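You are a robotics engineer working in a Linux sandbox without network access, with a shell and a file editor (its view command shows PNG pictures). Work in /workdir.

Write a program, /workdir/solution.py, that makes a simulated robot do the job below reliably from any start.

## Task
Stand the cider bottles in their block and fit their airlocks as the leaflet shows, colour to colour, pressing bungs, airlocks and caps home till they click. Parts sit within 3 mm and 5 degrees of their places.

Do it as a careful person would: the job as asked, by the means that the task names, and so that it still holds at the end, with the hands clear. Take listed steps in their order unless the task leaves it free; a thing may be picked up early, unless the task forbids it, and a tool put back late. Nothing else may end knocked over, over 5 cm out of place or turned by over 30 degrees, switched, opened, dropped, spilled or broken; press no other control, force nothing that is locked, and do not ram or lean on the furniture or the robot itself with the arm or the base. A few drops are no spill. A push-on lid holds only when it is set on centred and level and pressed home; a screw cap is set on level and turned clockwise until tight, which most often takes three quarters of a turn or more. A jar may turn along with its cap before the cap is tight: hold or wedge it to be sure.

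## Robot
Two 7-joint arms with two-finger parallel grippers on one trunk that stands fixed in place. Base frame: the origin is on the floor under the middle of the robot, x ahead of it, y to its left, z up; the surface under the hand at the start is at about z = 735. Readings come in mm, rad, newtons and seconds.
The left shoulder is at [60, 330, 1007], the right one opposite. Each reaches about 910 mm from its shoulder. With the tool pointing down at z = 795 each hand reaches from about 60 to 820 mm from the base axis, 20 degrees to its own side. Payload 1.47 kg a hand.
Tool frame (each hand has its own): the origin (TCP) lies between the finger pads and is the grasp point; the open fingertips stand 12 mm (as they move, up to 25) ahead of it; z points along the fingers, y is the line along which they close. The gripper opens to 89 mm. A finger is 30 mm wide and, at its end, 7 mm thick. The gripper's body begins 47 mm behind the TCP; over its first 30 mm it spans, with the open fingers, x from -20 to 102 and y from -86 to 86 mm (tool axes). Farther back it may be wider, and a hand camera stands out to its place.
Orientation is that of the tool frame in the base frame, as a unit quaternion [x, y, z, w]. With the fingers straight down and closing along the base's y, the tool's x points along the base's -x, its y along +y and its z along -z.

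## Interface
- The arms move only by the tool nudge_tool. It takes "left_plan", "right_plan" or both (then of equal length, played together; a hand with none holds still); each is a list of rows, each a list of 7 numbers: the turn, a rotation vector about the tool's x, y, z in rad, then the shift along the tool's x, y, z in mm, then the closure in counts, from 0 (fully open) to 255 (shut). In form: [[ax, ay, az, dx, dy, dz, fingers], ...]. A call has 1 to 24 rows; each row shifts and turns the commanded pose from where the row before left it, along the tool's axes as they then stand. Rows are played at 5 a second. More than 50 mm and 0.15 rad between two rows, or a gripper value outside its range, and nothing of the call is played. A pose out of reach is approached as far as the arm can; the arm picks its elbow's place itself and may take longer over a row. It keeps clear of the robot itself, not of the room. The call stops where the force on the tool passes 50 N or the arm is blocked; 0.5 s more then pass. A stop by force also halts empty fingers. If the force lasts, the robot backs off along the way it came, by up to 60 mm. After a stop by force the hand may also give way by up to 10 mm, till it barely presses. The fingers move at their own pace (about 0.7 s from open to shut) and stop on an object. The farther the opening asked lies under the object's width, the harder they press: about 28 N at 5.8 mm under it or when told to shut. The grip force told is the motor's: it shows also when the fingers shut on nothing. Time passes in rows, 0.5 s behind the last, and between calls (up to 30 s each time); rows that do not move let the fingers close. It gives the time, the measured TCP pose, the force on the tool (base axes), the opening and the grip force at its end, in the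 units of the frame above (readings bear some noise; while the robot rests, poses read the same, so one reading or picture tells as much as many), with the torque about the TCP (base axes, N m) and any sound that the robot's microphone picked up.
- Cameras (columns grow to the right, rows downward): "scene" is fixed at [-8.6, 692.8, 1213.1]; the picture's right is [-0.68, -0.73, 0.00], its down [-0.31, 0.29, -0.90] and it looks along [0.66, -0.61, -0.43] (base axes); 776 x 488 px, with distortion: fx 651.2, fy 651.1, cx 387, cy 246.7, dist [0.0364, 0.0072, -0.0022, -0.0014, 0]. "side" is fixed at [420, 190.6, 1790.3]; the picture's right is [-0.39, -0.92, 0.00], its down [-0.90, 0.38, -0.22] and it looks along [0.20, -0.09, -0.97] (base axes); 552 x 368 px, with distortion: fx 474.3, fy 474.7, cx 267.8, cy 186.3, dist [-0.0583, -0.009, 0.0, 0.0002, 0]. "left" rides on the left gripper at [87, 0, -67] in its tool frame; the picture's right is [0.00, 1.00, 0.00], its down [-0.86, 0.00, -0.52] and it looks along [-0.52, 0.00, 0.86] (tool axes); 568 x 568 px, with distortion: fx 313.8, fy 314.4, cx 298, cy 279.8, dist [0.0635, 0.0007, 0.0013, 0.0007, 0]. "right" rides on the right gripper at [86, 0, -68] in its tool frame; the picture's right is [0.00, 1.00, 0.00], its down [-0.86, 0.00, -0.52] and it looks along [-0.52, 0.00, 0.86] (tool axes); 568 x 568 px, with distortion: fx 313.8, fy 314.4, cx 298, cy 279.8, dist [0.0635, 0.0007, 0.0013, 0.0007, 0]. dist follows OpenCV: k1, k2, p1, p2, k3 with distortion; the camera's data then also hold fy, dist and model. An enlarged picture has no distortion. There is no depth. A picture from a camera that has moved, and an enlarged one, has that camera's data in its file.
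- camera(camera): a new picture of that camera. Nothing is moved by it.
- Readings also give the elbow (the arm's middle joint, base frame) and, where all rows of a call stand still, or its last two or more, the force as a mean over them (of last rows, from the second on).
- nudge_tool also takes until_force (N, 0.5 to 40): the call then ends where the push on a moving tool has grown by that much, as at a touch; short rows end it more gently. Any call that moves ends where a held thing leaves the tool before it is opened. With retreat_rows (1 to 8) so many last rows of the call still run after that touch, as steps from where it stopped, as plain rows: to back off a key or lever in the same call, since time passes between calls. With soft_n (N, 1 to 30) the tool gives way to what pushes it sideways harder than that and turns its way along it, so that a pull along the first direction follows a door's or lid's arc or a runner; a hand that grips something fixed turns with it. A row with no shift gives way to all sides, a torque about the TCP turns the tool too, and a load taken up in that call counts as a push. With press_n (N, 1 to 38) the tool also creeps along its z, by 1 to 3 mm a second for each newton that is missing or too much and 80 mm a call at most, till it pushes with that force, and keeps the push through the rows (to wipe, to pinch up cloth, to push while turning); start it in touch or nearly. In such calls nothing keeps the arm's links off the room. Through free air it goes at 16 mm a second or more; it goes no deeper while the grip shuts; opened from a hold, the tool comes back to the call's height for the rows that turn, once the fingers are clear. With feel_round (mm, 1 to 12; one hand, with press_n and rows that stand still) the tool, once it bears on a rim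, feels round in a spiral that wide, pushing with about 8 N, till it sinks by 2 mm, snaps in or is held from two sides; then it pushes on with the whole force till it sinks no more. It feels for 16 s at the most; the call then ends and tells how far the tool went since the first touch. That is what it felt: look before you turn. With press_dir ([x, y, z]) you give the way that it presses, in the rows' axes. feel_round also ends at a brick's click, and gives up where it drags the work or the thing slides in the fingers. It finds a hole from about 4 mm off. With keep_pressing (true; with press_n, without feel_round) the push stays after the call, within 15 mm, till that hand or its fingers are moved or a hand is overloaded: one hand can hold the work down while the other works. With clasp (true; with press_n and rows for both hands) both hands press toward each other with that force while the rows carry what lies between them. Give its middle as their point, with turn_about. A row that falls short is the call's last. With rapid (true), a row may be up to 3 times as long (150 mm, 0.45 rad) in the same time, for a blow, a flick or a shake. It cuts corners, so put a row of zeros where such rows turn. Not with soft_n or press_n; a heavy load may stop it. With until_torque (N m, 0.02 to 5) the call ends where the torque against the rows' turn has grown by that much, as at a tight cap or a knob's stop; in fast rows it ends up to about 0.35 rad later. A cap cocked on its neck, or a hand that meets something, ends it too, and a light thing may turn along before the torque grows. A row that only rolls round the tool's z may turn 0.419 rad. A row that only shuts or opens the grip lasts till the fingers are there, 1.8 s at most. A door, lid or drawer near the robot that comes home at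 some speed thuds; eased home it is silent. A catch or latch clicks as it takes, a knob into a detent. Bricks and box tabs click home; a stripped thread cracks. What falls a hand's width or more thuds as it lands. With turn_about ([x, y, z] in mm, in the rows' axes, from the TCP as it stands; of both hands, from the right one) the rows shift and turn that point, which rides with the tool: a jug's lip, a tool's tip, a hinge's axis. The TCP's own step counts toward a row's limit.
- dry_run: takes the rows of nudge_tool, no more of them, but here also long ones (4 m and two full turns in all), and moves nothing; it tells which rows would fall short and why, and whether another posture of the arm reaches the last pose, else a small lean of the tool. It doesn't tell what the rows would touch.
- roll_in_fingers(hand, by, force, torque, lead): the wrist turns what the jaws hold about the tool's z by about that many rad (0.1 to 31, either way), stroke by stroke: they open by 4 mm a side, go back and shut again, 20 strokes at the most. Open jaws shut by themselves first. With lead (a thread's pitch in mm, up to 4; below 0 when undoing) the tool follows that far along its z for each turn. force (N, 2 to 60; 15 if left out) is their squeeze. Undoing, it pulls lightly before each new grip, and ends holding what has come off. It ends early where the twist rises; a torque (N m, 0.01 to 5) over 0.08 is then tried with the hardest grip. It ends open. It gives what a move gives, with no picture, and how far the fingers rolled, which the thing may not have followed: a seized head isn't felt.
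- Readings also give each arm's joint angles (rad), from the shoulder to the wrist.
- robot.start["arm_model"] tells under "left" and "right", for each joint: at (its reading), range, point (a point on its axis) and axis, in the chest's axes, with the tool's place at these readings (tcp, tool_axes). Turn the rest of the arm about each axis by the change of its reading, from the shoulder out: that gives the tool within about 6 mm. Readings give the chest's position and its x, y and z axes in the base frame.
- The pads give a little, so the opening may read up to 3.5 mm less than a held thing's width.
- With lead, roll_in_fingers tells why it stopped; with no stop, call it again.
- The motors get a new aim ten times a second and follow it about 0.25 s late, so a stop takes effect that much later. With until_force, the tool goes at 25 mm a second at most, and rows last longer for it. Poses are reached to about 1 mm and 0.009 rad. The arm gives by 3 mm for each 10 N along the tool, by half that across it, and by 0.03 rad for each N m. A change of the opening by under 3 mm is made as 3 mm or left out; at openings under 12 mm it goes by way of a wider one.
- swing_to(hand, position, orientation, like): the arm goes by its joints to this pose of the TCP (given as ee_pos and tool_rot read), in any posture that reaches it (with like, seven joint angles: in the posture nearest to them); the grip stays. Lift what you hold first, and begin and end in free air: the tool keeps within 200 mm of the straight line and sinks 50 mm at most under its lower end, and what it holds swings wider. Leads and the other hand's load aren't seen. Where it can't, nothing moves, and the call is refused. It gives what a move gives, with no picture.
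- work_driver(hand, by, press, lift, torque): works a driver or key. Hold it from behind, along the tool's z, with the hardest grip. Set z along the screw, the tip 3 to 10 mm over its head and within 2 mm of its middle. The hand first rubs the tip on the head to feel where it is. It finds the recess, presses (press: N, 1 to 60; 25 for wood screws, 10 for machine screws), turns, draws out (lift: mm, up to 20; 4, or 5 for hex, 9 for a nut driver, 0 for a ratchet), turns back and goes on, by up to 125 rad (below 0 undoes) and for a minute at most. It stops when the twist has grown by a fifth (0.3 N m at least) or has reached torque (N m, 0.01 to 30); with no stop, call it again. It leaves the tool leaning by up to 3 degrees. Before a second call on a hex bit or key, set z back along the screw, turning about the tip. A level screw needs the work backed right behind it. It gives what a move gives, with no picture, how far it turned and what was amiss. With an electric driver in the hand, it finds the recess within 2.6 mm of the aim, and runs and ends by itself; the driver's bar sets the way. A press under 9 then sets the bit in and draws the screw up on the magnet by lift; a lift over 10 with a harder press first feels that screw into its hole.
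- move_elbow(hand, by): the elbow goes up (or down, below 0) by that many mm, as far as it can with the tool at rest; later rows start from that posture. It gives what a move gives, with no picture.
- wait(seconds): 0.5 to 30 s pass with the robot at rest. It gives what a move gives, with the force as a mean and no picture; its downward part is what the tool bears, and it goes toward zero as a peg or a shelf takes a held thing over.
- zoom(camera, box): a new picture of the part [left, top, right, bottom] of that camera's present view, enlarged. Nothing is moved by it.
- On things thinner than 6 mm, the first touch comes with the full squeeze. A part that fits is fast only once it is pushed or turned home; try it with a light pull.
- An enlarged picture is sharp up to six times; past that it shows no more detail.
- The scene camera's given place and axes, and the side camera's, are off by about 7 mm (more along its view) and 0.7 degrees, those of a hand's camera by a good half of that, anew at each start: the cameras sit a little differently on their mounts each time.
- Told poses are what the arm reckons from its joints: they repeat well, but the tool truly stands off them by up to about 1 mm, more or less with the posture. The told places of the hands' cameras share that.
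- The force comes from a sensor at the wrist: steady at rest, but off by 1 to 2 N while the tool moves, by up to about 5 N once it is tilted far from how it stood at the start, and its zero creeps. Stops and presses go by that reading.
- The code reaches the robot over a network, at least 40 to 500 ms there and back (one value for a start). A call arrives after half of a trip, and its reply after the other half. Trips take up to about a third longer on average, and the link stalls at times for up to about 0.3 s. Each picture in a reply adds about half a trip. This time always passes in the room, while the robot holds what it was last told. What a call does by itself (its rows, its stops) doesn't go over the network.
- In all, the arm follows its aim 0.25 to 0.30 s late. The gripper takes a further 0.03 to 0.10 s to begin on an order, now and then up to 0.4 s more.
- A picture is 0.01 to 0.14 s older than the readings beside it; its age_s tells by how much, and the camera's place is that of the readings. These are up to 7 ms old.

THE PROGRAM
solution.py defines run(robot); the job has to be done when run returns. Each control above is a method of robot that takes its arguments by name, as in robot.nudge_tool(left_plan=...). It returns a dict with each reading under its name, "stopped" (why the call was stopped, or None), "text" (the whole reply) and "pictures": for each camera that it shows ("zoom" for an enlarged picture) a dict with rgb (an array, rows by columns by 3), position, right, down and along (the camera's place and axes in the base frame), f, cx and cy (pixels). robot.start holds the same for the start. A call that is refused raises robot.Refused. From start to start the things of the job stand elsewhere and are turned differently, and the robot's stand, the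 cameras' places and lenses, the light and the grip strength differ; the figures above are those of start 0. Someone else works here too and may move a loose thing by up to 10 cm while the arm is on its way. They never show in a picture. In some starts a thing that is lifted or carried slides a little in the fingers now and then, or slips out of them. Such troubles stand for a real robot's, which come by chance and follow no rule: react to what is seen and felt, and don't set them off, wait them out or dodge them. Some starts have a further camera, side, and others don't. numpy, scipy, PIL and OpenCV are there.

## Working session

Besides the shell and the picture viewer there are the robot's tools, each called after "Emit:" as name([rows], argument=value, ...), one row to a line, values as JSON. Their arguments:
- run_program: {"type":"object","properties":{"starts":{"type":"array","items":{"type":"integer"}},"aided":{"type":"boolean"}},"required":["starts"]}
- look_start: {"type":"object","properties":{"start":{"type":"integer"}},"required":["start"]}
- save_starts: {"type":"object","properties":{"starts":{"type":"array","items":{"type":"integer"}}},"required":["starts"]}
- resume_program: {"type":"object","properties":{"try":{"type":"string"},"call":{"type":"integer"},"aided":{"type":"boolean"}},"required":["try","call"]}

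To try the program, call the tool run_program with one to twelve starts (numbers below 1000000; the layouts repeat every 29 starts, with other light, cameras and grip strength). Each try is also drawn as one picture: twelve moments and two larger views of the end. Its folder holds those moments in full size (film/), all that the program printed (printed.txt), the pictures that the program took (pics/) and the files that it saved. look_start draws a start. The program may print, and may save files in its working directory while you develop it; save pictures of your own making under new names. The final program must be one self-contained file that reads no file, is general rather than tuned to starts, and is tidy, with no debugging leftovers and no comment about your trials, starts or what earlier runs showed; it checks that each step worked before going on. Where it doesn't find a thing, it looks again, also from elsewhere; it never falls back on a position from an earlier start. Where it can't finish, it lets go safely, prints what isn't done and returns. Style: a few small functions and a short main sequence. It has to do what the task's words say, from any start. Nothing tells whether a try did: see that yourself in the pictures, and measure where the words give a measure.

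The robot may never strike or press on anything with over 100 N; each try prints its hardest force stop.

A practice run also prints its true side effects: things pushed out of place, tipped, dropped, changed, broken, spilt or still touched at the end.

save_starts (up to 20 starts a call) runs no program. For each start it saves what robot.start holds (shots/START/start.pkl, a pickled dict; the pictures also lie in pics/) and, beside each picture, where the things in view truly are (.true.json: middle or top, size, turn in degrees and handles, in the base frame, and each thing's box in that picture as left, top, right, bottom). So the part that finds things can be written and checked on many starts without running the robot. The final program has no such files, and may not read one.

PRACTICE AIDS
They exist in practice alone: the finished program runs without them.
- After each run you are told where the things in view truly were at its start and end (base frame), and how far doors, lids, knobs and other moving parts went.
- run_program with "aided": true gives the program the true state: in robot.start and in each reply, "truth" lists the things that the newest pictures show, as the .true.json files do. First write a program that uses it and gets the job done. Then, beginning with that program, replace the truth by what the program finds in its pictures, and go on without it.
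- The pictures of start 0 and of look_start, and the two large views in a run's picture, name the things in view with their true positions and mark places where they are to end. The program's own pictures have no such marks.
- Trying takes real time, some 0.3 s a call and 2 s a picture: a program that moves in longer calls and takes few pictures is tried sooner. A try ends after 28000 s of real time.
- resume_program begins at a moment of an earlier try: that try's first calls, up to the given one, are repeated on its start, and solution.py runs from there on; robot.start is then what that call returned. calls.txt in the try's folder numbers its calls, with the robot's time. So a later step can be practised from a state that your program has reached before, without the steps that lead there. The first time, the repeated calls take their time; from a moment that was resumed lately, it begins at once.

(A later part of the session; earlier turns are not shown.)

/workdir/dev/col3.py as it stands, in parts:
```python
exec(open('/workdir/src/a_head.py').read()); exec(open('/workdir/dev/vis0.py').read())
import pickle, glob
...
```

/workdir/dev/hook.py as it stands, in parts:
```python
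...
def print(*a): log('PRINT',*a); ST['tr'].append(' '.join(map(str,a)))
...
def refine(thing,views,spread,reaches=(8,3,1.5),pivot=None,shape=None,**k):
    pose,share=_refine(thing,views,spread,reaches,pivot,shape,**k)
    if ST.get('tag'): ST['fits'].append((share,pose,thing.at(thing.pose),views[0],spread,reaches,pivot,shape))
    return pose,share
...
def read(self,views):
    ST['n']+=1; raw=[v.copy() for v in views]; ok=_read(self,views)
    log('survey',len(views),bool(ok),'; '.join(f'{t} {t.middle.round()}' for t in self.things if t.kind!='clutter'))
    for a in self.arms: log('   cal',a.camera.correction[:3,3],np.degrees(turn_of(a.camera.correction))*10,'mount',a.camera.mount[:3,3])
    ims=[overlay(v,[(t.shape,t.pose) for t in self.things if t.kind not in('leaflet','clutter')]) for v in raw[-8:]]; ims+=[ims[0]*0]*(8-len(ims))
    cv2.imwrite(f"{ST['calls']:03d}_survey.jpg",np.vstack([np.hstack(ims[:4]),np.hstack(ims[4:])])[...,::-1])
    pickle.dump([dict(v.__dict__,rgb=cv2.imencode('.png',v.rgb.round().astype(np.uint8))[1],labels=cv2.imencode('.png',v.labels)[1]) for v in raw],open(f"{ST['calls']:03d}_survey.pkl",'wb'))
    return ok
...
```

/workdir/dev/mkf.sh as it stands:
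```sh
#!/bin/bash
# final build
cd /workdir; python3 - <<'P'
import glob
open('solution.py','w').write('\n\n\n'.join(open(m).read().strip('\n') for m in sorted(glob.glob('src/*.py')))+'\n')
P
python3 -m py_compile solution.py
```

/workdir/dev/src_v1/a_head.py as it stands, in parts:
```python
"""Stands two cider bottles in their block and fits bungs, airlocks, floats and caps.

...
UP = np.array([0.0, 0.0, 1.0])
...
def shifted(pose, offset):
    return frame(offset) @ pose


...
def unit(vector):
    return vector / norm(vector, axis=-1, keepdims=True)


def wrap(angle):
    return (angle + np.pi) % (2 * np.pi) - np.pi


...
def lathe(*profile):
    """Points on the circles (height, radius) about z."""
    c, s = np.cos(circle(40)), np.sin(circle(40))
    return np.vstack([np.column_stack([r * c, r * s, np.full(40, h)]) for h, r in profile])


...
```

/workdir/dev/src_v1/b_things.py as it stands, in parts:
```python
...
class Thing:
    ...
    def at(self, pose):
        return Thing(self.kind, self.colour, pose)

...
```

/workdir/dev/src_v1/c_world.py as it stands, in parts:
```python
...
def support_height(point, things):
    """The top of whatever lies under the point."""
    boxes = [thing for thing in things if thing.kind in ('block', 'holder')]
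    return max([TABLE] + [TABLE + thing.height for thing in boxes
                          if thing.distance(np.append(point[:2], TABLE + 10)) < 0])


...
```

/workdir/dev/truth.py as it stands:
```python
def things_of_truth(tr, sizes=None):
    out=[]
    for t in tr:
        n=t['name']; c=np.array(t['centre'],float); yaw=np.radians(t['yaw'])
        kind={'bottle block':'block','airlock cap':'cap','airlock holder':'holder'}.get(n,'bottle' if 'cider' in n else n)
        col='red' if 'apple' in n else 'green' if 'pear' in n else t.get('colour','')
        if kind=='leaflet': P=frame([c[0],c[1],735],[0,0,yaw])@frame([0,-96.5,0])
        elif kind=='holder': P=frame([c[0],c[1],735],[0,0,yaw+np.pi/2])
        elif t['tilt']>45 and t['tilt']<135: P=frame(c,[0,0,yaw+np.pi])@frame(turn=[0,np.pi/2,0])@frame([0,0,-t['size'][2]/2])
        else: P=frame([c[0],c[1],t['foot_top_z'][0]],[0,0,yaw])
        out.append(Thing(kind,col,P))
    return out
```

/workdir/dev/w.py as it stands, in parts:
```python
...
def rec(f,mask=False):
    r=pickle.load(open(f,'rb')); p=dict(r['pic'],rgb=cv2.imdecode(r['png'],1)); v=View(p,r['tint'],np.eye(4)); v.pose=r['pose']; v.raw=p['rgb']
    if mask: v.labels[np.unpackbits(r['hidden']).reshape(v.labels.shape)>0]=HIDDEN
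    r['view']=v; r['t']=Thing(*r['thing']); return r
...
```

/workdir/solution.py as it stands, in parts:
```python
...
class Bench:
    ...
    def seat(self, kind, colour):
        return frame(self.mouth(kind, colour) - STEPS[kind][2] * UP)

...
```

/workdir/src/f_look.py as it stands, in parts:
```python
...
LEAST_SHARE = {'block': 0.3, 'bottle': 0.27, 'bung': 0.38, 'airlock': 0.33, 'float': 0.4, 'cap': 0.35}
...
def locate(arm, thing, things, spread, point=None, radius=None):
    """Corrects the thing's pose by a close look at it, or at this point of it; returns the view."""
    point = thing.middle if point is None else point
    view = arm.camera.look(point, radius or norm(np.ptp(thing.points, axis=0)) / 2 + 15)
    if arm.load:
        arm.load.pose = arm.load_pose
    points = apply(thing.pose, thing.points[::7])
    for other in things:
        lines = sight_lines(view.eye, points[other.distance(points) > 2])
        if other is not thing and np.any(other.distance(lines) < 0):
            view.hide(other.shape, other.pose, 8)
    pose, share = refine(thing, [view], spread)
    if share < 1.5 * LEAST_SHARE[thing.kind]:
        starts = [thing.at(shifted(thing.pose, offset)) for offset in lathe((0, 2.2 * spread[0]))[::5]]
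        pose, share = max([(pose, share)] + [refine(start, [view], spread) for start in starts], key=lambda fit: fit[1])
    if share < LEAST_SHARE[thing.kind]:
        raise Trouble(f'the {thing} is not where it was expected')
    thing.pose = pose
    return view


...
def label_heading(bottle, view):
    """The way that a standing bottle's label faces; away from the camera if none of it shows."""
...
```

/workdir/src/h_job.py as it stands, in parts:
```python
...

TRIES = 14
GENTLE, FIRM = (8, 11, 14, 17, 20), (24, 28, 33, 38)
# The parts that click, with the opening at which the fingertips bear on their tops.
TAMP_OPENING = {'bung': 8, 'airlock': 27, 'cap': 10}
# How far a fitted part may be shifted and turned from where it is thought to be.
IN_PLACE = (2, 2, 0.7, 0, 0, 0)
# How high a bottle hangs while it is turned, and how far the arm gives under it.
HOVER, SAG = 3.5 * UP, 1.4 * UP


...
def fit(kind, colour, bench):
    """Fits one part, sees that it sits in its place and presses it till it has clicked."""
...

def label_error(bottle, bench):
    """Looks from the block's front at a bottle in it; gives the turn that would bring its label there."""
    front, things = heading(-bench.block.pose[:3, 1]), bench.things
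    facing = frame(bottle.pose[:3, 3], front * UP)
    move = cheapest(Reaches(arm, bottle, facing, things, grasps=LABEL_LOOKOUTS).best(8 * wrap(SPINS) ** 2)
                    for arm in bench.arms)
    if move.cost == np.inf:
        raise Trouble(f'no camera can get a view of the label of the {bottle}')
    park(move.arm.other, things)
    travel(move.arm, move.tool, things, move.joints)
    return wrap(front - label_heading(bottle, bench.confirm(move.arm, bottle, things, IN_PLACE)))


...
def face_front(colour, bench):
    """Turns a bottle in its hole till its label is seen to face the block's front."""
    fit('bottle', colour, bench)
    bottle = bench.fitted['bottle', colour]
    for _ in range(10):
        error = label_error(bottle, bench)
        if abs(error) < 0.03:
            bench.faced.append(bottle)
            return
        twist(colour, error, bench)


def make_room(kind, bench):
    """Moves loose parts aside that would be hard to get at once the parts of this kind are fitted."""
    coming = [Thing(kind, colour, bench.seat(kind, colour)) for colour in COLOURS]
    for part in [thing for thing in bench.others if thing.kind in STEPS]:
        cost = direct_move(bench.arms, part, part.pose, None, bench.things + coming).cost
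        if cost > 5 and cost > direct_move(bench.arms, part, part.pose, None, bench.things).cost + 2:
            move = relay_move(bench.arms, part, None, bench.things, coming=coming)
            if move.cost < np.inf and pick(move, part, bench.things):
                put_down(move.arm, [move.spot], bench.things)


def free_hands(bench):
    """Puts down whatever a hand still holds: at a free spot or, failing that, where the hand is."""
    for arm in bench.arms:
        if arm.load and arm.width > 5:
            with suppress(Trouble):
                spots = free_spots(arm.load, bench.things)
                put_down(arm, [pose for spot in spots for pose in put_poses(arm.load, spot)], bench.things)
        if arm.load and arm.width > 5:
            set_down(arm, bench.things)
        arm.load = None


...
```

```bash
cd /workdir; python3 - <<'P'
def sub(f,a,b):
    s=open(f).read(); assert s.count(a)==1,(f,a,s.count(a)); open(f,'w').write(s.replace(a,b))
sub('src/f_look.py','''    pose, share = refine(thing, [view], spread)
    if share < 1.5 * LEAST_SHARE[thing.kind]:
        starts = [thing.at(shifted(thing.pose, offset)) for offset in lathe((0, 2.2 * spread[0]))[::5]]
        pose, share = max([(pose, share)] + [refine(start, [view], spread) for start in starts], key=lambda fit: fit[1])
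''','''    sunk = thing.kind == 'bottle' and support_height(thing.middle, things) > thing.pose[2, 3] + 25
    shape = thing.shape[1:] if sunk else thing.shape
    pose, share = refine(thing, [view], spread, shape=shape)
    if share < 1.5 * LEAST_SHARE[thing.kind]:
        starts = [thing.at(shifted(thing.pose, offset)) for offset in lathe((0, 2.2 * spread[0]))[::5]]
        fits = [refine(start, [view], spread, shape=shape) for start in starts]
        pose, share = max([(pose, share), *fits], key=lambda fit: fit[1])
''')
P
cat > dev/of4.py <<'E'
exec(open('/workdir/dev/w.py').read())
E={}
for f in sorted(glob.glob('/workdir/runs/02[789]_start*/*_loc_bottle.pkl')):
    r=rec(f,True); col=r['t'].colour; T={t['name']:t for t in r['truth']}
    b=T.get({'red':'apple','green':'pear'}[col]+' cider bottle'); k=T.get('bottle block')
    if not b or not k or abs(b['centre'][2]-822)>1: continue
    bot=r['t']; v=r['view']
    tag='label' if norm((r['tool']-bot.pose)[:2,3])>65 and r['spread'][0]==2 else 'other'
    for name,shape in (('all',bot.shape),('cut',bot.shape[1:])):
        Q,sh=refine(bot,[v],r['spread'],shape=shape); d=unit((v.eye-bot.middle)[:2]); B=np.array([d,[-d[1],d[0]]])
        le=0
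        if tag=='label':
            le=np.degrees(wrap(label_heading(bot.at(Q),v)-np.radians(b['yaw']-90))); le=le if abs((b['yaw']-k['yaw']+180)%360-180)<20 else np.nan
        gone=refine(bot.at(shifted(bot.pose,40*np.append(B[1],0))),[v],r['spread'],shape=shape)[1]
        E.setdefault((tag,name),[]).append([*(B@(Q[:2,3]-b['centre'][:2])),sh,le,gone])
for key,e in E.items():
    e=np.array(e); print(key,len(e),'mean',np.nanmean(e,0),'std',np.nanstd(e,0),'max',np.nanmax(np.abs(e),0),'min',np.sort(e[:,2])[:4])
E
OMP_NUM_THREADS=1 python3 dev/of4.py
```

```text
('other', 'all') 197 mean [ 0.35 -0.16  0.5   0.    0.05] std [0.97 0.79 0.08 0.   0.03] max [3.31 2.81 0.76 0.   0.14] min [0.36 0.37 0.37 0.38]
('other', 'cut') 197 mean [ 0.35 -0.16  0.54  0.    0.06] std [0.96 0.79 0.07 0.   0.03] max [3.29 2.8  0.76 0.   0.15] min [0.41 0.42 0.43 0.43]
('label', 'all') 122 mean [-0.87  0.08  0.4   0.09  0.06] std [1.03 0.82 0.04 0.66 0.03] max [3.61 2.26 0.51 2.21 0.12] min [0.29 0.3  0.3  0.3 ]
('label', 'cut') 122 mean [-0.86  0.08  0.47  0.09  0.06] std [1.02 0.82 0.05 0.65 0.03] max [3.58 2.27 0.57 2.21 0.13] min [0.3  0.35 0.36 0.36]
```

```bash
cd /workdir; python3 - <<'P'
def sub(f,a,b):
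    s=open(f).read(); assert s.count(a)==1,(f,a,s.count(a)); open(f,'w').write(s.replace(a,b))
s=open('src/h_job.py').read()
a=s.index('def label_error('); b=s.index('def make_room(')
labels=s[a:b]; s=s[:a]+s[b:]
labels=labels.replace('''        error = label_error(bottle, bench)
''','''        error = label_error(bottle, bench)
        bottle.pose = bench.seat('bottle', colour)
''')
a=s.index('def free_hands(')
s=s[:a]+'# ---------------------------------------------------------------- turning the labels to the front\n\n'+labels+'# ---------------------------------------------------------------- the job\n\n'+s[a:]
hover='''# How high a bottle hangs while it is turned, and how far the arm gives under it.
HOVER, SAG = 3.5 * UP, 1.4 * UP
'''
s=s.replace(hover,'').replace('def label_error(',hover+'\n\ndef label_error(')
s=s.replace('TRIES = 14\n','').replace('def free_hands(','TRIES = 14\n\n\ndef free_hands(')
open('src/h_job.py','w').write(s)
sub('src/a_head.py','Stands two cider bottles in their block and fits bungs','Stands two cider bottles in their block, labels to the front, and fits bungs')
P
dev/mkf.sh; awk 'length>120' solution.py; python3 -m pyflakes solution.py 2>&1 | head; wc -l solution.py; sed -n '/turning the labels/,$p' solution.py
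```

```text
python3.13: No module named pyflakes
1742 solution.py
# ---------------------------------------------------------------- turning the labels to the front

# How high a bottle hangs while it is turned, and how far the arm gives under it.
HOVER, SAG = 3.5 * UP, 1.4 * UP


def label_error(bottle, bench):
    """Looks from the block's front at a bottle in it; gives the turn that would bring its label there."""
    front, things = heading(-bench.block.pose[:3, 1]), bench.things
    facing = frame(bottle.pose[:3, 3], front * UP)
    move = cheapest(Reaches(arm, bottle, facing, things, grasps=LABEL_LOOKOUTS).best(8 * wrap(SPINS) ** 2)
                    for arm in bench.arms)
    if move.cost == np.inf:
        raise Trouble(f'no camera can get a view of the label of the {bottle}')
    park(move.arm.other, things)
    travel(move.arm, move.tool, things, move.joints)
    return wrap(front - label_heading(bottle, bench.confirm(move.arm, bottle, things, IN_PLACE)))


def centre(arm, colour, bench):
    """Shifts the bottle that hangs in its hole to the hole's middle, seeing both from where the hand is."""
    bottle, mouth = arm.load, bench.mouth('bottle', colour)
    locate(arm, bench.block, bench.things, (2, 2, 0, 0, 0, 0.02), mouth, 110)
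    wanted = shifted(bench.seat('bottle', colour), HOVER)
    seen, _ = refine(bottle.at(wanted), [arm.camera.look(mouth, 80)], (2, 2, 0, 0, 0, 0), (4, 2, 1),
                     shape=bottle.shape[1:3])
    arm.slide(shifted(arm.aim, np.clip((wanted - seen)[:3, 3], -2, 2)))


def twist(colour, angle, bench):
    """Raises a bottle a little in its hole, turns it by as much of the angle as one grip allows and sets it back."""
    bottle, things = bench.fitted['bottle', colour], bench.things
    move, stages = plan_turn(bench.arms, bottle, angle, things)
    arm = move.arm
    take_hold(move, bottle, things)
    neck, start = frame(apply(arm.load_pose, bottle.height * UP)), shifted(arm.aim, HOVER + SAG)
    with suppress(Trouble):
        if all(arm.slide(neck @ yawed(stage) @ inv(neck) @ start) for stage in (0, *stages)):
            arm.shunned.pop()
            centre(arm, colour, bench)
    arm.slide(shifted(arm.aim, -3 * HOVER), step=3, until_force=4)
    let_go(arm, things)
    bottle.pose = bench.seat('bottle', colour)


def face_front(colour, bench):
    """Turns a bottle in its hole till its label is seen to face the block's front."""
    fit('bottle', colour, bench)
    bottle = bench.fitted['bottle', colour]
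    for _ in range(10):
        error = label_error(bottle, bench)
        bottle.pose = bench.seat('bottle', colour)
        if abs(error) < 0.03:
            bench.faced.append(bottle)
            return
        twist(colour, error, bench)


# ---------------------------------------------------------------- the job

TRIES = 14


def free_hands(bench):
    """Puts down whatever a hand still holds: at a free spot or, failing that, where the hand is."""
    for arm in bench.arms:
        if arm.load and arm.width > 5:
            with suppress(Trouble):
                spots = free_spots(arm.load, bench.things)
                put_down(arm, [pose for spot in spots for pose in put_poses(arm.load, spot)], bench.things)
        if arm.load and arm.width > 5:
            set_down(arm, bench.things)
        arm.load = None


def persist(bench, step, *arguments):
    """Does a step; after trouble, frees the hands, looks at everything again and tries anew."""
    for attempt in range(TRIES):
        try:
            if attempt or not bench.block:
                free_hands(bench)
                bench.survey(thorough=attempt > 1)
            return step(*arguments, bench)
        except Trouble as trouble:
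            print(f'Trouble: {trouble}.')
    raise Trouble('too many tries')


def fit_both(kind, bench):
    for colour in COLOURS:
        persist(bench, make_room, kind)
        persist(bench, fit, kind, colour)


def finish(bench):
    """Takes the hands clear, empty, and tells what is not done."""
    with suppress(Trouble):
        free_hands(bench)
    for arm in bench.arms:
        with suppress(Trouble):
            park(arm, bench.things)
    for kind, colour in itertools.product(STEPS, COLOURS):
        if (kind, colour) not in bench.fitted:
            print(f'Not done: the {kind} of the {colour} side is not fitted.')
        elif bench.fitted[kind, colour] in bench.unclicked:
            print(f'Not sure: the {colour} {kind} was pressed hard, but no click was heard.')
        elif kind == 'bottle' and bench.fitted[kind, colour] not in bench.faced:
            print(f'Not done: the label of the {colour} bottle does not face the front.')


def run(robot):
    readings = dict(robot.start)
    left, right = Arm(robot, 'left', readings), Arm(robot, 'right', readings)
    left.other, right.other = right, left
    bench = Bench([left, right])
    with suppress(Trouble):
        fit_both('bottle', bench)
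        for colour in COLOURS:
            with suppress(Trouble):
                persist(bench, face_front, colour)
        for kind in ('bung', 'airlock', 'float', 'cap'):
            fit_both(kind, bench)
    finish(bench)
```

```bash
cd /workdir; python3 - <<'P'
def sub(f,a,b):
    s=open(f).read(); assert s.count(a)==1,(f,a,s.count(a)); open(f,'w').write(s.replace(a,b))
sub('src/h_job.py','''            if attempt or not bench.block:
                free_hands(bench)
''','''            free_hands(bench)
            if attempt or not bench.block:
''')
P
dev/mkf.sh; cp solution.py dev/final_v2.py
```

```text
(no output)
```

Emit:
run_program(starts=[1027,1028,1029,1030,1031,1032,1033,1034,1035,1036,1037,1038])

```text
start 1027: the program ran to its end; ended at 634 s after 420 calls; force stops 0; side effects: none; picture: runs/030_start1027/film.png
truly, at the start (base frame, mm): bottle block middle [413.0, -136.0, 758.0], turned -159.0 degrees; apple cider bottle middle [500.0, 13.0, 810.0], turned -160.0 degrees; float middle [666.0, 155.0, 752.0], turned 27.0 degrees; pear cider bottle middle [733.0, -253.0, 810.0], turned 16.0 degrees; float middle [714.0, -40.0, 752.0], turned 153.0 degrees; bung middle [592.0, 70.0, 750.0], turned 157.0 degrees; airlock middle [498.0, 152.0, 753.0], turned -176.0 degrees; airlock cap middle [592.0, -48.0, 741.0], turned -75.0 degrees; bung middle [588.0, -262.0, 750.0], turned -131.0 degrees; airlock middle [740.0, -158.0, 753.0], turned -82.0 degrees; airlock cap middle [799.0, -408.0, 741.0], turned -139.0 degrees; airlock holder middle [644.0, -360.0, 748.0], turned -90.0 degrees
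truly, at the end (base frame, mm): bottle block middle [413.0, -136.0, 758.0], turned -159.0 degrees; apple cider bottle middle [468.0, -122.0, 822.0], turned -160.0 degrees; float middle [363.0, -159.0, 942.0], turned 11.0 degrees; pear cider bottle middle [364.0, -160.0, 822.0], turned -160.0 degrees; float middle [466.0, -123.0, 942.0], turned -116.0 degrees; bung middle [468.0, -122.0, 896.0], turned -113.0 degrees; airlock middle [468.0, -122.0, 928.0], turned 135.0 degrees; airlock cap middle [468.0, -122.0, 963.0], turned -75.0 degrees; bung middle [364.0, -160.0, 896.0], turned 144.0 degrees; airlock middle [364.0, -160.0, 928.0], turned 121.0 degrees; airlock cap middle [364.0, -160.0, 963.0], turned -139.0 degrees

start 1028: the program ran to its end; ended at 866 s after 489 calls; force stops 0; side effects: none; picture: runs/030_start1028/film.png
truly, at the start (base frame, mm): bottle block middle [525.0, 154.0, 758.0], turned 84.0 degrees; apple cider bottle middle [798.0, 163.0, 810.0], turned 17.0 degrees; float middle [408.0, 261.0, 752.0], turned -163.0 degrees; pear cider bottle middle [522.0, -154.0, 810.0], turned 89.0 degrees; float middle [765.0, 67.0, 752.0], turned 23.0 degrees; bung middle [503.0, 448.0, 750.0], turned 2.0 degrees; airlock middle [680.0, 137.0, 753.0], turned -144.0 degrees; airlock cap middle [659.0, 252.0, 741.0], turned 17.0 degrees; bung middle [557.0, -8.0, 750.0], turned -172.0 degrees; airlock middle [757.0, -179.0, 778.0], turned 41.0 degrees; airlock cap middle [690.0, 33.0, 741.0], turned 123.0 degrees
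truly, at the end (base frame, mm): bottle block middle [526.0, 154.0, 758.0], turned 84.0 degrees; apple cider bottle middle [514.0, 98.0, 822.0], turned 84.0 degrees; float middle [515.0, 99.0, 942.0], turned 46.0 degrees; pear cider bottle middle [526.0, 210.0, 822.0], turned 83.0 degrees; float middle [525.0, 210.0, 942.0], turned 48.0 degrees; bung middle [514.0, 98.0, 896.0], turned -59.0 degrees; airlock middle [514.0, 98.0, 928.0], turned -97.0 degrees; airlock cap middle [514.0, 98.0, 963.0], turned 81.0 degrees; bung middle [526.0, 210.0, 896.0], turned -146.0 degrees; airlock middle [526.0, 210.0, 928.0], turned 137.0 degrees; airlock cap middle [526.0, 210.0, 963.0], turned -177.0 degrees
Trouble: the green airlock is not where it was expected.
Trouble: the left arm was stopped on its way.

start 1029: the program ran to its end; ended at 735 s after 464 calls; force stops 0; side effects: none; picture: runs/030_start1029/film.png
truly, at the start (base frame, mm): bottle block middle [634.0, 40.0, 758.0], turned -90.0 degrees; apple cider bottle middle [622.0, 213.0, 810.0], turned 141.0 degrees; float middle [419.0, 151.0, 752.0], turned -167.0 degrees; pear cider bottle middle [750.0, -3.0, 810.0], turned 79.0 degrees; float middle [720.0, 83.0, 752.0], turned 51.0 degrees; bung middle [474.0, 41.0, 750.0], turned 76.0 degrees; airlock middle [524.0, 166.0, 753.0], turned 56.0 degrees; airlock cap middle [355.0, 222.0, 741.0], turned -87.0 degrees; bung middle [696.0, -158.0, 750.0], turned -66.0 degrees; airlock middle [731.0, -313.0, 753.0], turned -170.0 degrees; airlock cap middle [525.0, -41.0, 741.0], turned -54.0 degrees; airlock holder middle [644.0, -260.0, 748.0], turned -90.0 degrees
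truly, at the end (base frame, mm): bottle block middle [634.0, 40.0, 758.0], turned -90.0 degrees; apple cider bottle middle [641.0, 97.0, 822.0], turned -87.0 degrees; float middle [641.0, -16.0, 942.0], turned -76.0 degrees; pear cider bottle middle [640.0, -16.0, 822.0], turned -90.0 degrees; float middle [641.0, 97.0, 942.0], turned 121.0 degrees; bung middle [641.0, 97.0, 896.0], turned -173.0 degrees; airlock middle [641.0, 97.0, 928.0], turned 126.0 degrees; airlock cap middle [641.0, 97.0, 963.0], turned 124.0 degrees; bung middle [640.0, -16.0, 896.0], turned 101.0 degrees; airlock middle [640.0, -16.0, 928.0], turned -134.0 degrees; airlock cap middle [640.0, -16.0, 963.0], turned -53.0 degrees
Trouble: the red airlock is not where it was expected.

start 1030: the program ran to its end; ended at 786 s after 507 calls; force stops 0; side effects: none; picture: runs/030_start1030/film.png
truly, at the start (base frame, mm): bottle block middle [704.0, 92.0, 758.0], turned 1.0 degrees; apple cider bottle middle [828.0, 309.0, 810.0], turned -93.0 degrees; float middle [659.0, 270.0, 752.0], turned 123.0 degrees; pear cider bottle middle [879.0, -211.0, 810.0], turned 172.0 degrees; float middle [755.0, 193.0, 752.0], turned 165.0 degrees; bung middle [517.0, 238.0, 750.0], turned 160.0 degrees; airlock middle [615.0, 348.0, 753.0], turned -92.0 degrees; airlock cap middle [511.0, -49.0, 741.0], turned -59.0 degrees; bung middle [702.0, -113.0, 750.0], turned 161.0 degrees; airlock middle [880.0, 209.0, 753.0], turned 94.0 degrees; airlock cap middle [602.0, -111.0, 741.0], turned 157.0 degrees; airlock holder middle [744.0, 390.0, 748.0], turned -90.0 degrees
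truly, at the end (base frame, mm): bottle block middle [704.0, 92.0, 758.0], turned 1.0 degrees; apple cider bottle middle [649.0, 96.0, 822.0], turned 1.0 degrees; float middle [759.0, 99.0, 942.0], turned 140.0 degrees; pear cider bottle middle [761.0, 98.0, 822.0], turned 2.0 degrees; float middle [649.0, 94.0, 942.0], turned -98.0 degrees; bung middle [649.0, 96.0, 896.0], turned 22.0 degrees; airlock middle [649.0, 96.0, 928.0], turned -115.0 degrees; airlock cap middle [649.0, 96.0, 963.0], turned 136.0 degrees; bung middle [761.0, 98.0, 896.0], turned 175.0 degrees; airlock middle [761.0, 98.0, 928.0], turned 65.0 degrees; airlock cap middle [761.0, 98.0, 963.0], turned 83.0 degrees

start 1031: the program ran to its end; ended at 767 s after 454 calls; force stops 0; side effects: none; picture: runs/030_start1031/film.png
truly, at the start (base frame, mm): bottle block middle [611.0, -55.0, 758.0], turned 7.0 degrees; apple cider bottle middle [656.0, -237.0, 810.0], turned -18.0 degrees; float middle [498.0, 245.0, 752.0], turned -111.0 degrees; pear cider bottle middle [405.0, -284.0, 810.0], turned -81.0 degrees; float middle [825.0, -287.0, 752.0], turned -13.0 degrees; bung middle [724.0, 113.0, 750.0], turned 87.0 degrees; airlock middle [641.0, 124.0, 753.0], turned -27.0 degrees; airlock cap middle [825.0, 33.0, 741.0], turned 29.0 degrees; bung middle [549.0, -191.0, 750.0], turned -27.0 degrees; airlock middle [753.0, -273.0, 753.0], turned -1.0 degrees; airlock cap middle [459.0, -190.0, 741.0], turned 118.0 degrees; airlock holder middle [644.0, 190.0, 748.0], turned -90.0 degrees
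truly, at the end (base frame, mm): bottle block middle [611.0, -56.0, 758.0], turned 7.0 degrees; apple cider bottle middle [556.0, -57.0, 822.0], turned 9.0 degrees; float middle [665.0, -44.0, 942.0], turned 1.0 degrees; pear cider bottle middle [665.0, -43.0, 822.0], turned 8.0 degrees; float middle [555.0, -58.0, 942.0], turned -39.0 degrees; bung middle [556.0, -57.0, 896.0], turned -74.0 degrees; airlock middle [556.0, -57.0, 928.0], turned -121.0 degrees; airlock cap middle [556.0, -57.0, 963.0], turned 14.0 degrees; bung middle [665.0, -43.0, 896.0], turned -52.0 degrees; airlock middle [665.0, -43.0, 928.0], turned -68.0 degrees; airlock cap middle [665.0, -43.0, 963.0], turned 58.0 degrees
Trouble: the float is not where it was expected.

start 1032: the program ran to its end; ended at 749 s after 500 calls; force stops 0; side effects: none; picture: runs/030_start1032/film.png
truly, at the start (base frame, mm): bottle block middle [658.0, 65.0, 758.0], turned 175.0 degrees; apple cider bottle middle [474.0, 83.0, 810.0], turned -50.0 degrees; float middle [431.0, 211.0, 752.0], turned 147.0 degrees; pear cider bottle middle [509.0, -193.0, 810.0], turned -69.0 degrees; float middle [771.0, -252.0, 752.0], turned 4.0 degrees; bung middle [774.0, 229.0, 750.0], turned -86.0 degrees; airlock middle [716.0, 207.0, 753.0], turned -104.0 degrees; airlock cap middle [630.0, 387.0, 741.0], turned 18.0 degrees; bung middle [643.0, -88.0, 750.0], turned -128.0 degrees; airlock middle [691.0, -188.0, 753.0], turned -37.0 degrees; airlock cap middle [580.0, -104.0, 741.0], turned 171.0 degrees; airlock holder middle [644.0, 290.0, 748.0], turned -90.0 degrees
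truly, at the end (base frame, mm): bottle block middle [658.0, 65.0, 758.0], turned 175.0 degrees; apple cider bottle middle [714.0, 53.0, 822.0], turned 175.0 degrees; float middle [600.0, 67.0, 942.0], turned 119.0 degrees; pear cider bottle middle [602.0, 65.0, 822.0], turned 174.0 degrees; float middle [714.0, 53.0, 942.0], turned -11.0 degrees; bung middle [714.0, 53.0, 896.0], turned -100.0 degrees; airlock middle [714.0, 53.0, 928.0], turned 78.0 degrees; airlock cap middle [714.0, 53.0, 963.0], turned 151.0 degrees; bung middle [602.0, 65.0, 896.0], turned -159.0 degrees; airlock middle [602.0, 65.0, 928.0], turned -120.0 degrees; airlock cap middle [602.0, 65.0, 963.0], turned 125.0 degrees

start 1033: the program ran to its end; ended at 980 s after 567 calls; force stops 0; side effects: none; picture: runs/030_start1033/film.png
truly, at the start (base frame, mm): bottle block middle [725.0, 95.0, 758.0], turned 5.0 degrees; apple cider bottle middle [834.0, -85.0, 810.0], turned 75.0 degrees; float middle [520.0, 113.0, 752.0], turned 101.0 degrees; pear cider bottle middle [650.0, -33.0, 810.0], turned -144.0 degrees; float middle [573.0, -329.0, 752.0], turned 37.0 degrees; bung middle [708.0, 213.0, 750.0], turned 150.0 degrees; airlock middle [443.0, 128.0, 753.0], turned 123.0 degrees; airlock cap middle [564.0, 351.0, 741.0], turned -69.0 degrees; bung middle [791.0, -234.0, 750.0], turned -164.0 degrees; airlock middle [680.0, -218.0, 753.0], turned 150.0 degrees; airlock cap middle [591.0, -179.0, 741.0], turned 69.0 degrees; airlock holder middle [694.0, 290.0, 748.0], turned -90.0 degrees
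truly, at the end (base frame, mm): bottle block middle [726.0, 95.0, 758.0], turned 5.0 degrees; apple cider bottle middle [671.0, 96.0, 822.0], turned 3.0 degrees; float middle [671.0, 95.0, 942.0], turned 42.0 degrees; pear cider bottle middle [781.0, 105.0, 822.0], turned 6.0 degrees; float middle [782.0, 107.0, 942.0], turned 90.0 degrees; bung middle [671.0, 96.0, 896.0], turned 134.0 degrees; airlock middle [671.0, 96.0, 928.0], turned -165.0 degrees; airlock cap middle [671.0, 96.0, 963.0], turned 155.0 degrees; bung middle [781.0, 105.0, 896.0], turned 98.0 degrees; airlock middle [781.0, 105.0, 928.0], turned -113.0 degrees; airlock cap middle [781.0, 105.0, 963.0], turned 131.0 degrees
Trouble: the green bung is not where it was expected.

start 1034: the program ran to its end; ended at 691 s after 452 calls; force stops 0; side effects: none; picture: runs/030_start1034/film.png
truly, at the start (base frame, mm): bottle block middle [478.0, -18.0, 758.0], turned -115.0 degrees; apple cider bottle middle [760.0, 140.0, 810.0], turned 45.0 degrees; float middle [706.0, -147.0, 752.0], turned 132.0 degrees; pear cider bottle middle [508.0, -232.0, 810.0], turned 89.0 degrees; float middle [752.0, 17.0, 752.0], turned 19.0 degrees; bung middle [611.0, 5.0, 750.0], turned -154.0 degrees; airlock middle [669.0, 262.0, 753.0], turned -155.0 degrees; airlock cap middle [530.0, 151.0, 741.0], turned -105.0 degrees; bung middle [717.0, -436.0, 750.0], turned -31.0 degrees; airlock middle [740.0, -311.0, 752.0], turned -92.0 degrees; airlock cap middle [673.0, -78.0, 741.0], turned -26.0 degrees; airlock holder middle [597.0, -328.0, 748.0], turned -89.0 degrees; airlock holder middle [626.0, 346.0, 748.0], turned -111.0 degrees
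truly, at the end (base frame, mm): bottle block middle [478.0, -18.0, 758.0], turned -115.0 degrees; apple cider bottle middle [507.0, 31.0, 822.0], turned -115.0 degrees; float middle [460.0, -70.0, 942.0], turned 84.0 degrees; pear cider bottle middle [460.0, -71.0, 822.0], turned -115.0 degrees; float middle [508.0, 30.0, 942.0], turned 17.0 degrees; bung middle [507.0, 31.0, 896.0], turned 161.0 degrees; airlock middle [507.0, 31.0, 928.0], turned 51.0 degrees; airlock cap middle [507.0, 31.0, 963.0], turned 104.0 degrees; bung middle [460.0, -71.0, 896.0], turned 96.0 degrees; airlock middle [460.0, -71.0, 928.0], turned 89.0 degrees; airlock cap middle [460.0, -71.0, 963.0], turned -12.0 degrees

start 1035: the program ran to its end; ended at 868 s after 455 calls; force stops 0; side effects: none; picture: runs/030_start1035/film.png
truly, at the start (base frame, mm): bottle block middle [502.0, -100.0, 758.0], turned 0.0 degrees; apple cider bottle middle [781.0, 110.0, 810.0], turned -154.0 degrees; float middle [408.0, 60.0, 752.0], turned -76.0 degrees; pear cider bottle middle [667.0, -232.0, 810.0], turned 168.0 degrees; float middle [587.0, -229.0, 752.0], turned -112.0 degrees; bung middle [432.0, 131.0, 750.0], turned 119.0 degrees; airlock middle [705.0, 203.0, 753.0], turned 142.0 degrees; airlock cap middle [365.0, 123.0, 741.0], turned 29.0 degrees; bung middle [606.0, 15.0, 750.0], turned 50.0 degrees; airlock middle [490.0, -198.0, 753.0], turned 169.0 degrees; airlock cap middle [403.0, -239.0, 741.0], turned -23.0 degrees; airlock holder middle [644.0, -310.0, 748.0], turned -90.0 degrees
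truly, at the end (base frame, mm): bottle block middle [502.0, -99.0, 758.0], turned 0.0 degrees; apple cider bottle middle [447.0, -93.0, 822.0], turned 1.0 degrees; float middle [447.0, -92.0, 942.0], turned 60.0 degrees; pear cider bottle middle [559.0, -92.0, 822.0], turned 0.0 degrees; float middle [559.0, -92.0, 942.0], turned 142.0 degrees; bung middle [447.0, -93.0, 896.0], turned 133.0 degrees; airlock middle [447.0, -93.0, 928.0], turned 115.0 degrees; airlock cap middle [447.0, -93.0, 963.0], turned -117.0 degrees; bung middle [559.0, -92.0, 896.0], turned -70.0 degrees; airlock middle [559.0, -92.0, 928.0], turned -74.0 degrees; airlock cap middle [559.0, -92.0, 963.0], turned 82.0 degrees

start 1036: the program ran to its end; ended at 661 s after 434 calls; force stops 0; side effects: none; picture: runs/030_start1036/film.png
truly, at the start (base frame, mm): bottle block middle [648.0, 86.0, 758.0], turned -95.0 degrees; apple cider bottle middle [685.0, 283.0, 810.0], turned -74.0 degrees; float middle [552.0, 47.0, 752.0], turned 51.0 degrees; pear cider bottle middle [735.0, -107.0, 810.0], turned -51.0 degrees; float middle [660.0, -69.0, 752.0], turned -146.0 degrees; bung middle [746.0, 379.0, 750.0], turned 115.0 degrees; airlock middle [688.0, 458.0, 753.0], turned 9.0 degrees; airlock cap middle [577.0, 299.0, 741.0], turned -41.0 degrees; bung middle [766.0, 90.0, 750.0], turned -4.0 degrees; airlock middle [479.0, -2.0, 753.0], turned -70.0 degrees; airlock cap middle [486.0, 169.0, 741.0], turned -34.0 degrees; airlock holder middle [644.0, -210.0, 748.0], turned -90.0 degrees; airlock holder middle [644.0, 390.0, 748.0], turned -90.0 degrees
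truly, at the end (base frame, mm): bottle block middle [649.0, 85.0, 758.0], turned -95.0 degrees; apple cider bottle middle [660.0, 140.0, 822.0], turned -95.0 degrees; float middle [659.0, 139.0, 942.0], turned -157.0 degrees; pear cider bottle middle [650.0, 29.0, 822.0], turned -95.0 degrees; float middle [652.0, 31.0, 942.0], turned 153.0 degrees; bung middle [660.0, 140.0, 896.0], turned -175.0 degrees; airlock middle [660.0, 140.0, 928.0], turned 83.0 degrees; airlock cap middle [660.0, 140.0, 963.0], turned 169.0 degrees; bung middle [650.0, 29.0, 896.0], turned -19.0 degrees; airlock middle [650.0, 29.0, 928.0], turned -68.0 degrees; airlock cap middle [650.0, 29.0, 963.0], turned 56.0 degrees

start 1037: the program ran to its end; ended at 750 s after 466 calls; force stops 0; side effects: none; picture: runs/030_start1037/film.png
truly, at the start (base frame, mm): bottle block middle [563.0, 7.0, 758.0], turned -69.0 degrees; apple cider bottle middle [739.0, 141.0, 810.0], turned -91.0 degrees; float middle [366.0, 175.0, 752.0], turned -143.0 degrees; pear cider bottle middle [769.0, -198.0, 810.0], turned 3.0 degrees; float middle [813.0, -52.0, 752.0], turned -86.0 degrees; bung middle [611.0, 182.0, 750.0], turned -145.0 degrees; airlock middle [725.0, 223.0, 753.0], turned -9.0 degrees; airlock cap middle [545.0, 409.0, 741.0], turned -36.0 degrees; bung middle [435.0, -251.0, 750.0], turned -10.0 degrees; airlock middle [541.0, -175.0, 753.0], turned 29.0 degrees; airlock cap middle [697.0, -199.0, 741.0], turned -94.0 degrees; airlock holder middle [644.0, 290.0, 748.0], turned -90.0 degrees
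truly, at the end (base frame, mm): bottle block middle [563.0, 7.0, 758.0], turned -69.0 degrees; apple cider bottle middle [548.0, 61.0, 822.0], turned -69.0 degrees; float middle [548.0, 61.0, 942.0], turned -158.0 degrees; pear cider bottle middle [589.0, -44.0, 822.0], turned -70.0 degrees; float middle [588.0, -44.0, 942.0], turned -74.0 degrees; bung middle [548.0, 61.0, 896.0], turned 99.0 degrees; airlock middle [548.0, 61.0, 928.0], turned -175.0 degrees; airlock cap middle [548.0, 61.0, 963.0], turned -66.0 degrees; bung middle [589.0, -44.0, 896.0], turned 65.0 degrees; airlock middle [589.0, -44.0, 928.0], turned -137.0 degrees; airlock cap middle [589.0, -44.0, 963.0], turned 26.0 degrees
Trouble: the red airlock is not where it was expected.

start 1038: the program ran to its end; ended at 787 s after 505 calls; force stops 0; side effects: none; picture: runs/030_start1038/film.png
truly, at the start (base frame, mm): bottle block middle [698.0, 79.0, 758.0], turned 176.0 degrees; apple cider bottle middle [491.0, 145.0, 810.0], turned 168.0 degrees; float middle [600.0, 225.0, 752.0], turned -165.0 degrees; pear cider bottle middle [749.0, -65.0, 810.0], turned -172.0 degrees; float middle [560.0, -107.0, 752.0], turned -79.0 degrees; bung middle [655.0, 292.0, 750.0], turned -9.0 degrees; airlock middle [732.0, 353.0, 753.0], turned 85.0 degrees; airlock cap middle [736.0, 201.0, 741.0], turned -164.0 degrees; bung middle [503.0, 66.0, 750.0], turned -152.0 degrees; airlock middle [641.0, -57.0, 753.0], turned -104.0 degrees; airlock cap middle [468.0, 3.0, 741.0], turned -24.0 degrees; airlock holder middle [694.0, -160.0, 748.0], turned -90.0 degrees
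truly, at the end (base frame, mm): bottle block middle [698.0, 79.0, 758.0], turned 176.0 degrees; apple cider bottle middle [755.0, 69.0, 822.0], turned 175.0 degrees; float middle [642.0, 77.0, 942.0], turned 103.0 degrees; pear cider bottle middle [643.0, 77.0, 822.0], turned 175.0 degrees; float middle [754.0, 70.0, 942.0], turned 175.0 degrees; bung middle [755.0, 69.0, 896.0], turned -52.0 degrees; airlock middle [755.0, 69.0, 928.0], turned -135.0 degrees; airlock cap middle [755.0, 69.0, 963.0], turned -120.0 degrees; bung middle [643.0, 77.0, 896.0], turned 157.0 degrees; airlock middle [643.0, 77.0, 928.0], turned -119.0 degrees; airlock cap middle [643.0, 77.0, 963.0], turned -159.0 degrees
Trouble: the green bung is not properly in the hand.
Trouble: the green bung cannot be set down as it is held.
```

```bash
cd /workdir; cat dev/ends.py; python3 dev/ends.py 030
```

```text
import sys,glob,json,cv2,numpy as np
from PIL import Image,ImageDraw
ims=[]
for d in sorted(glob.glob(f'/workdir/runs/{sys.argv[1]}_start*')):
    im=Image.open(sorted(glob.glob(d+'/film/11_*.png'))[0]).convert('RGB'); a=np.array(im).astype(int)
    m=((a[...,0]>2.2*a[...,1])&(a[...,0]>90)).astype(np.uint8)
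    m=cv2.morphologyEx(m,cv2.MORPH_OPEN,np.ones((5,5),np.uint8)); ys,xs=np.nonzero(m); cx,cy=int(np.median(xs)),int(np.median(ys))
    s=int(im.size[1]*.24); c=im.crop((cx-s,cy-int(1.25*s),cx+s,cy+int(.75*s))).resize((420,420),Image.LANCZOS)
    ImageDraw.Draw(c).text((4,4),d.split('_')[-1],fill=(0,0,255)); ims.append(np.array(c))
ims+=[ims[0]*0]*(-len(ims)%4)
Image.fromarray(np.vstack([np.hstack(ims[i:i+4]) for i in range(0,len(ims),4)])).save('/workdir/m.png')
```

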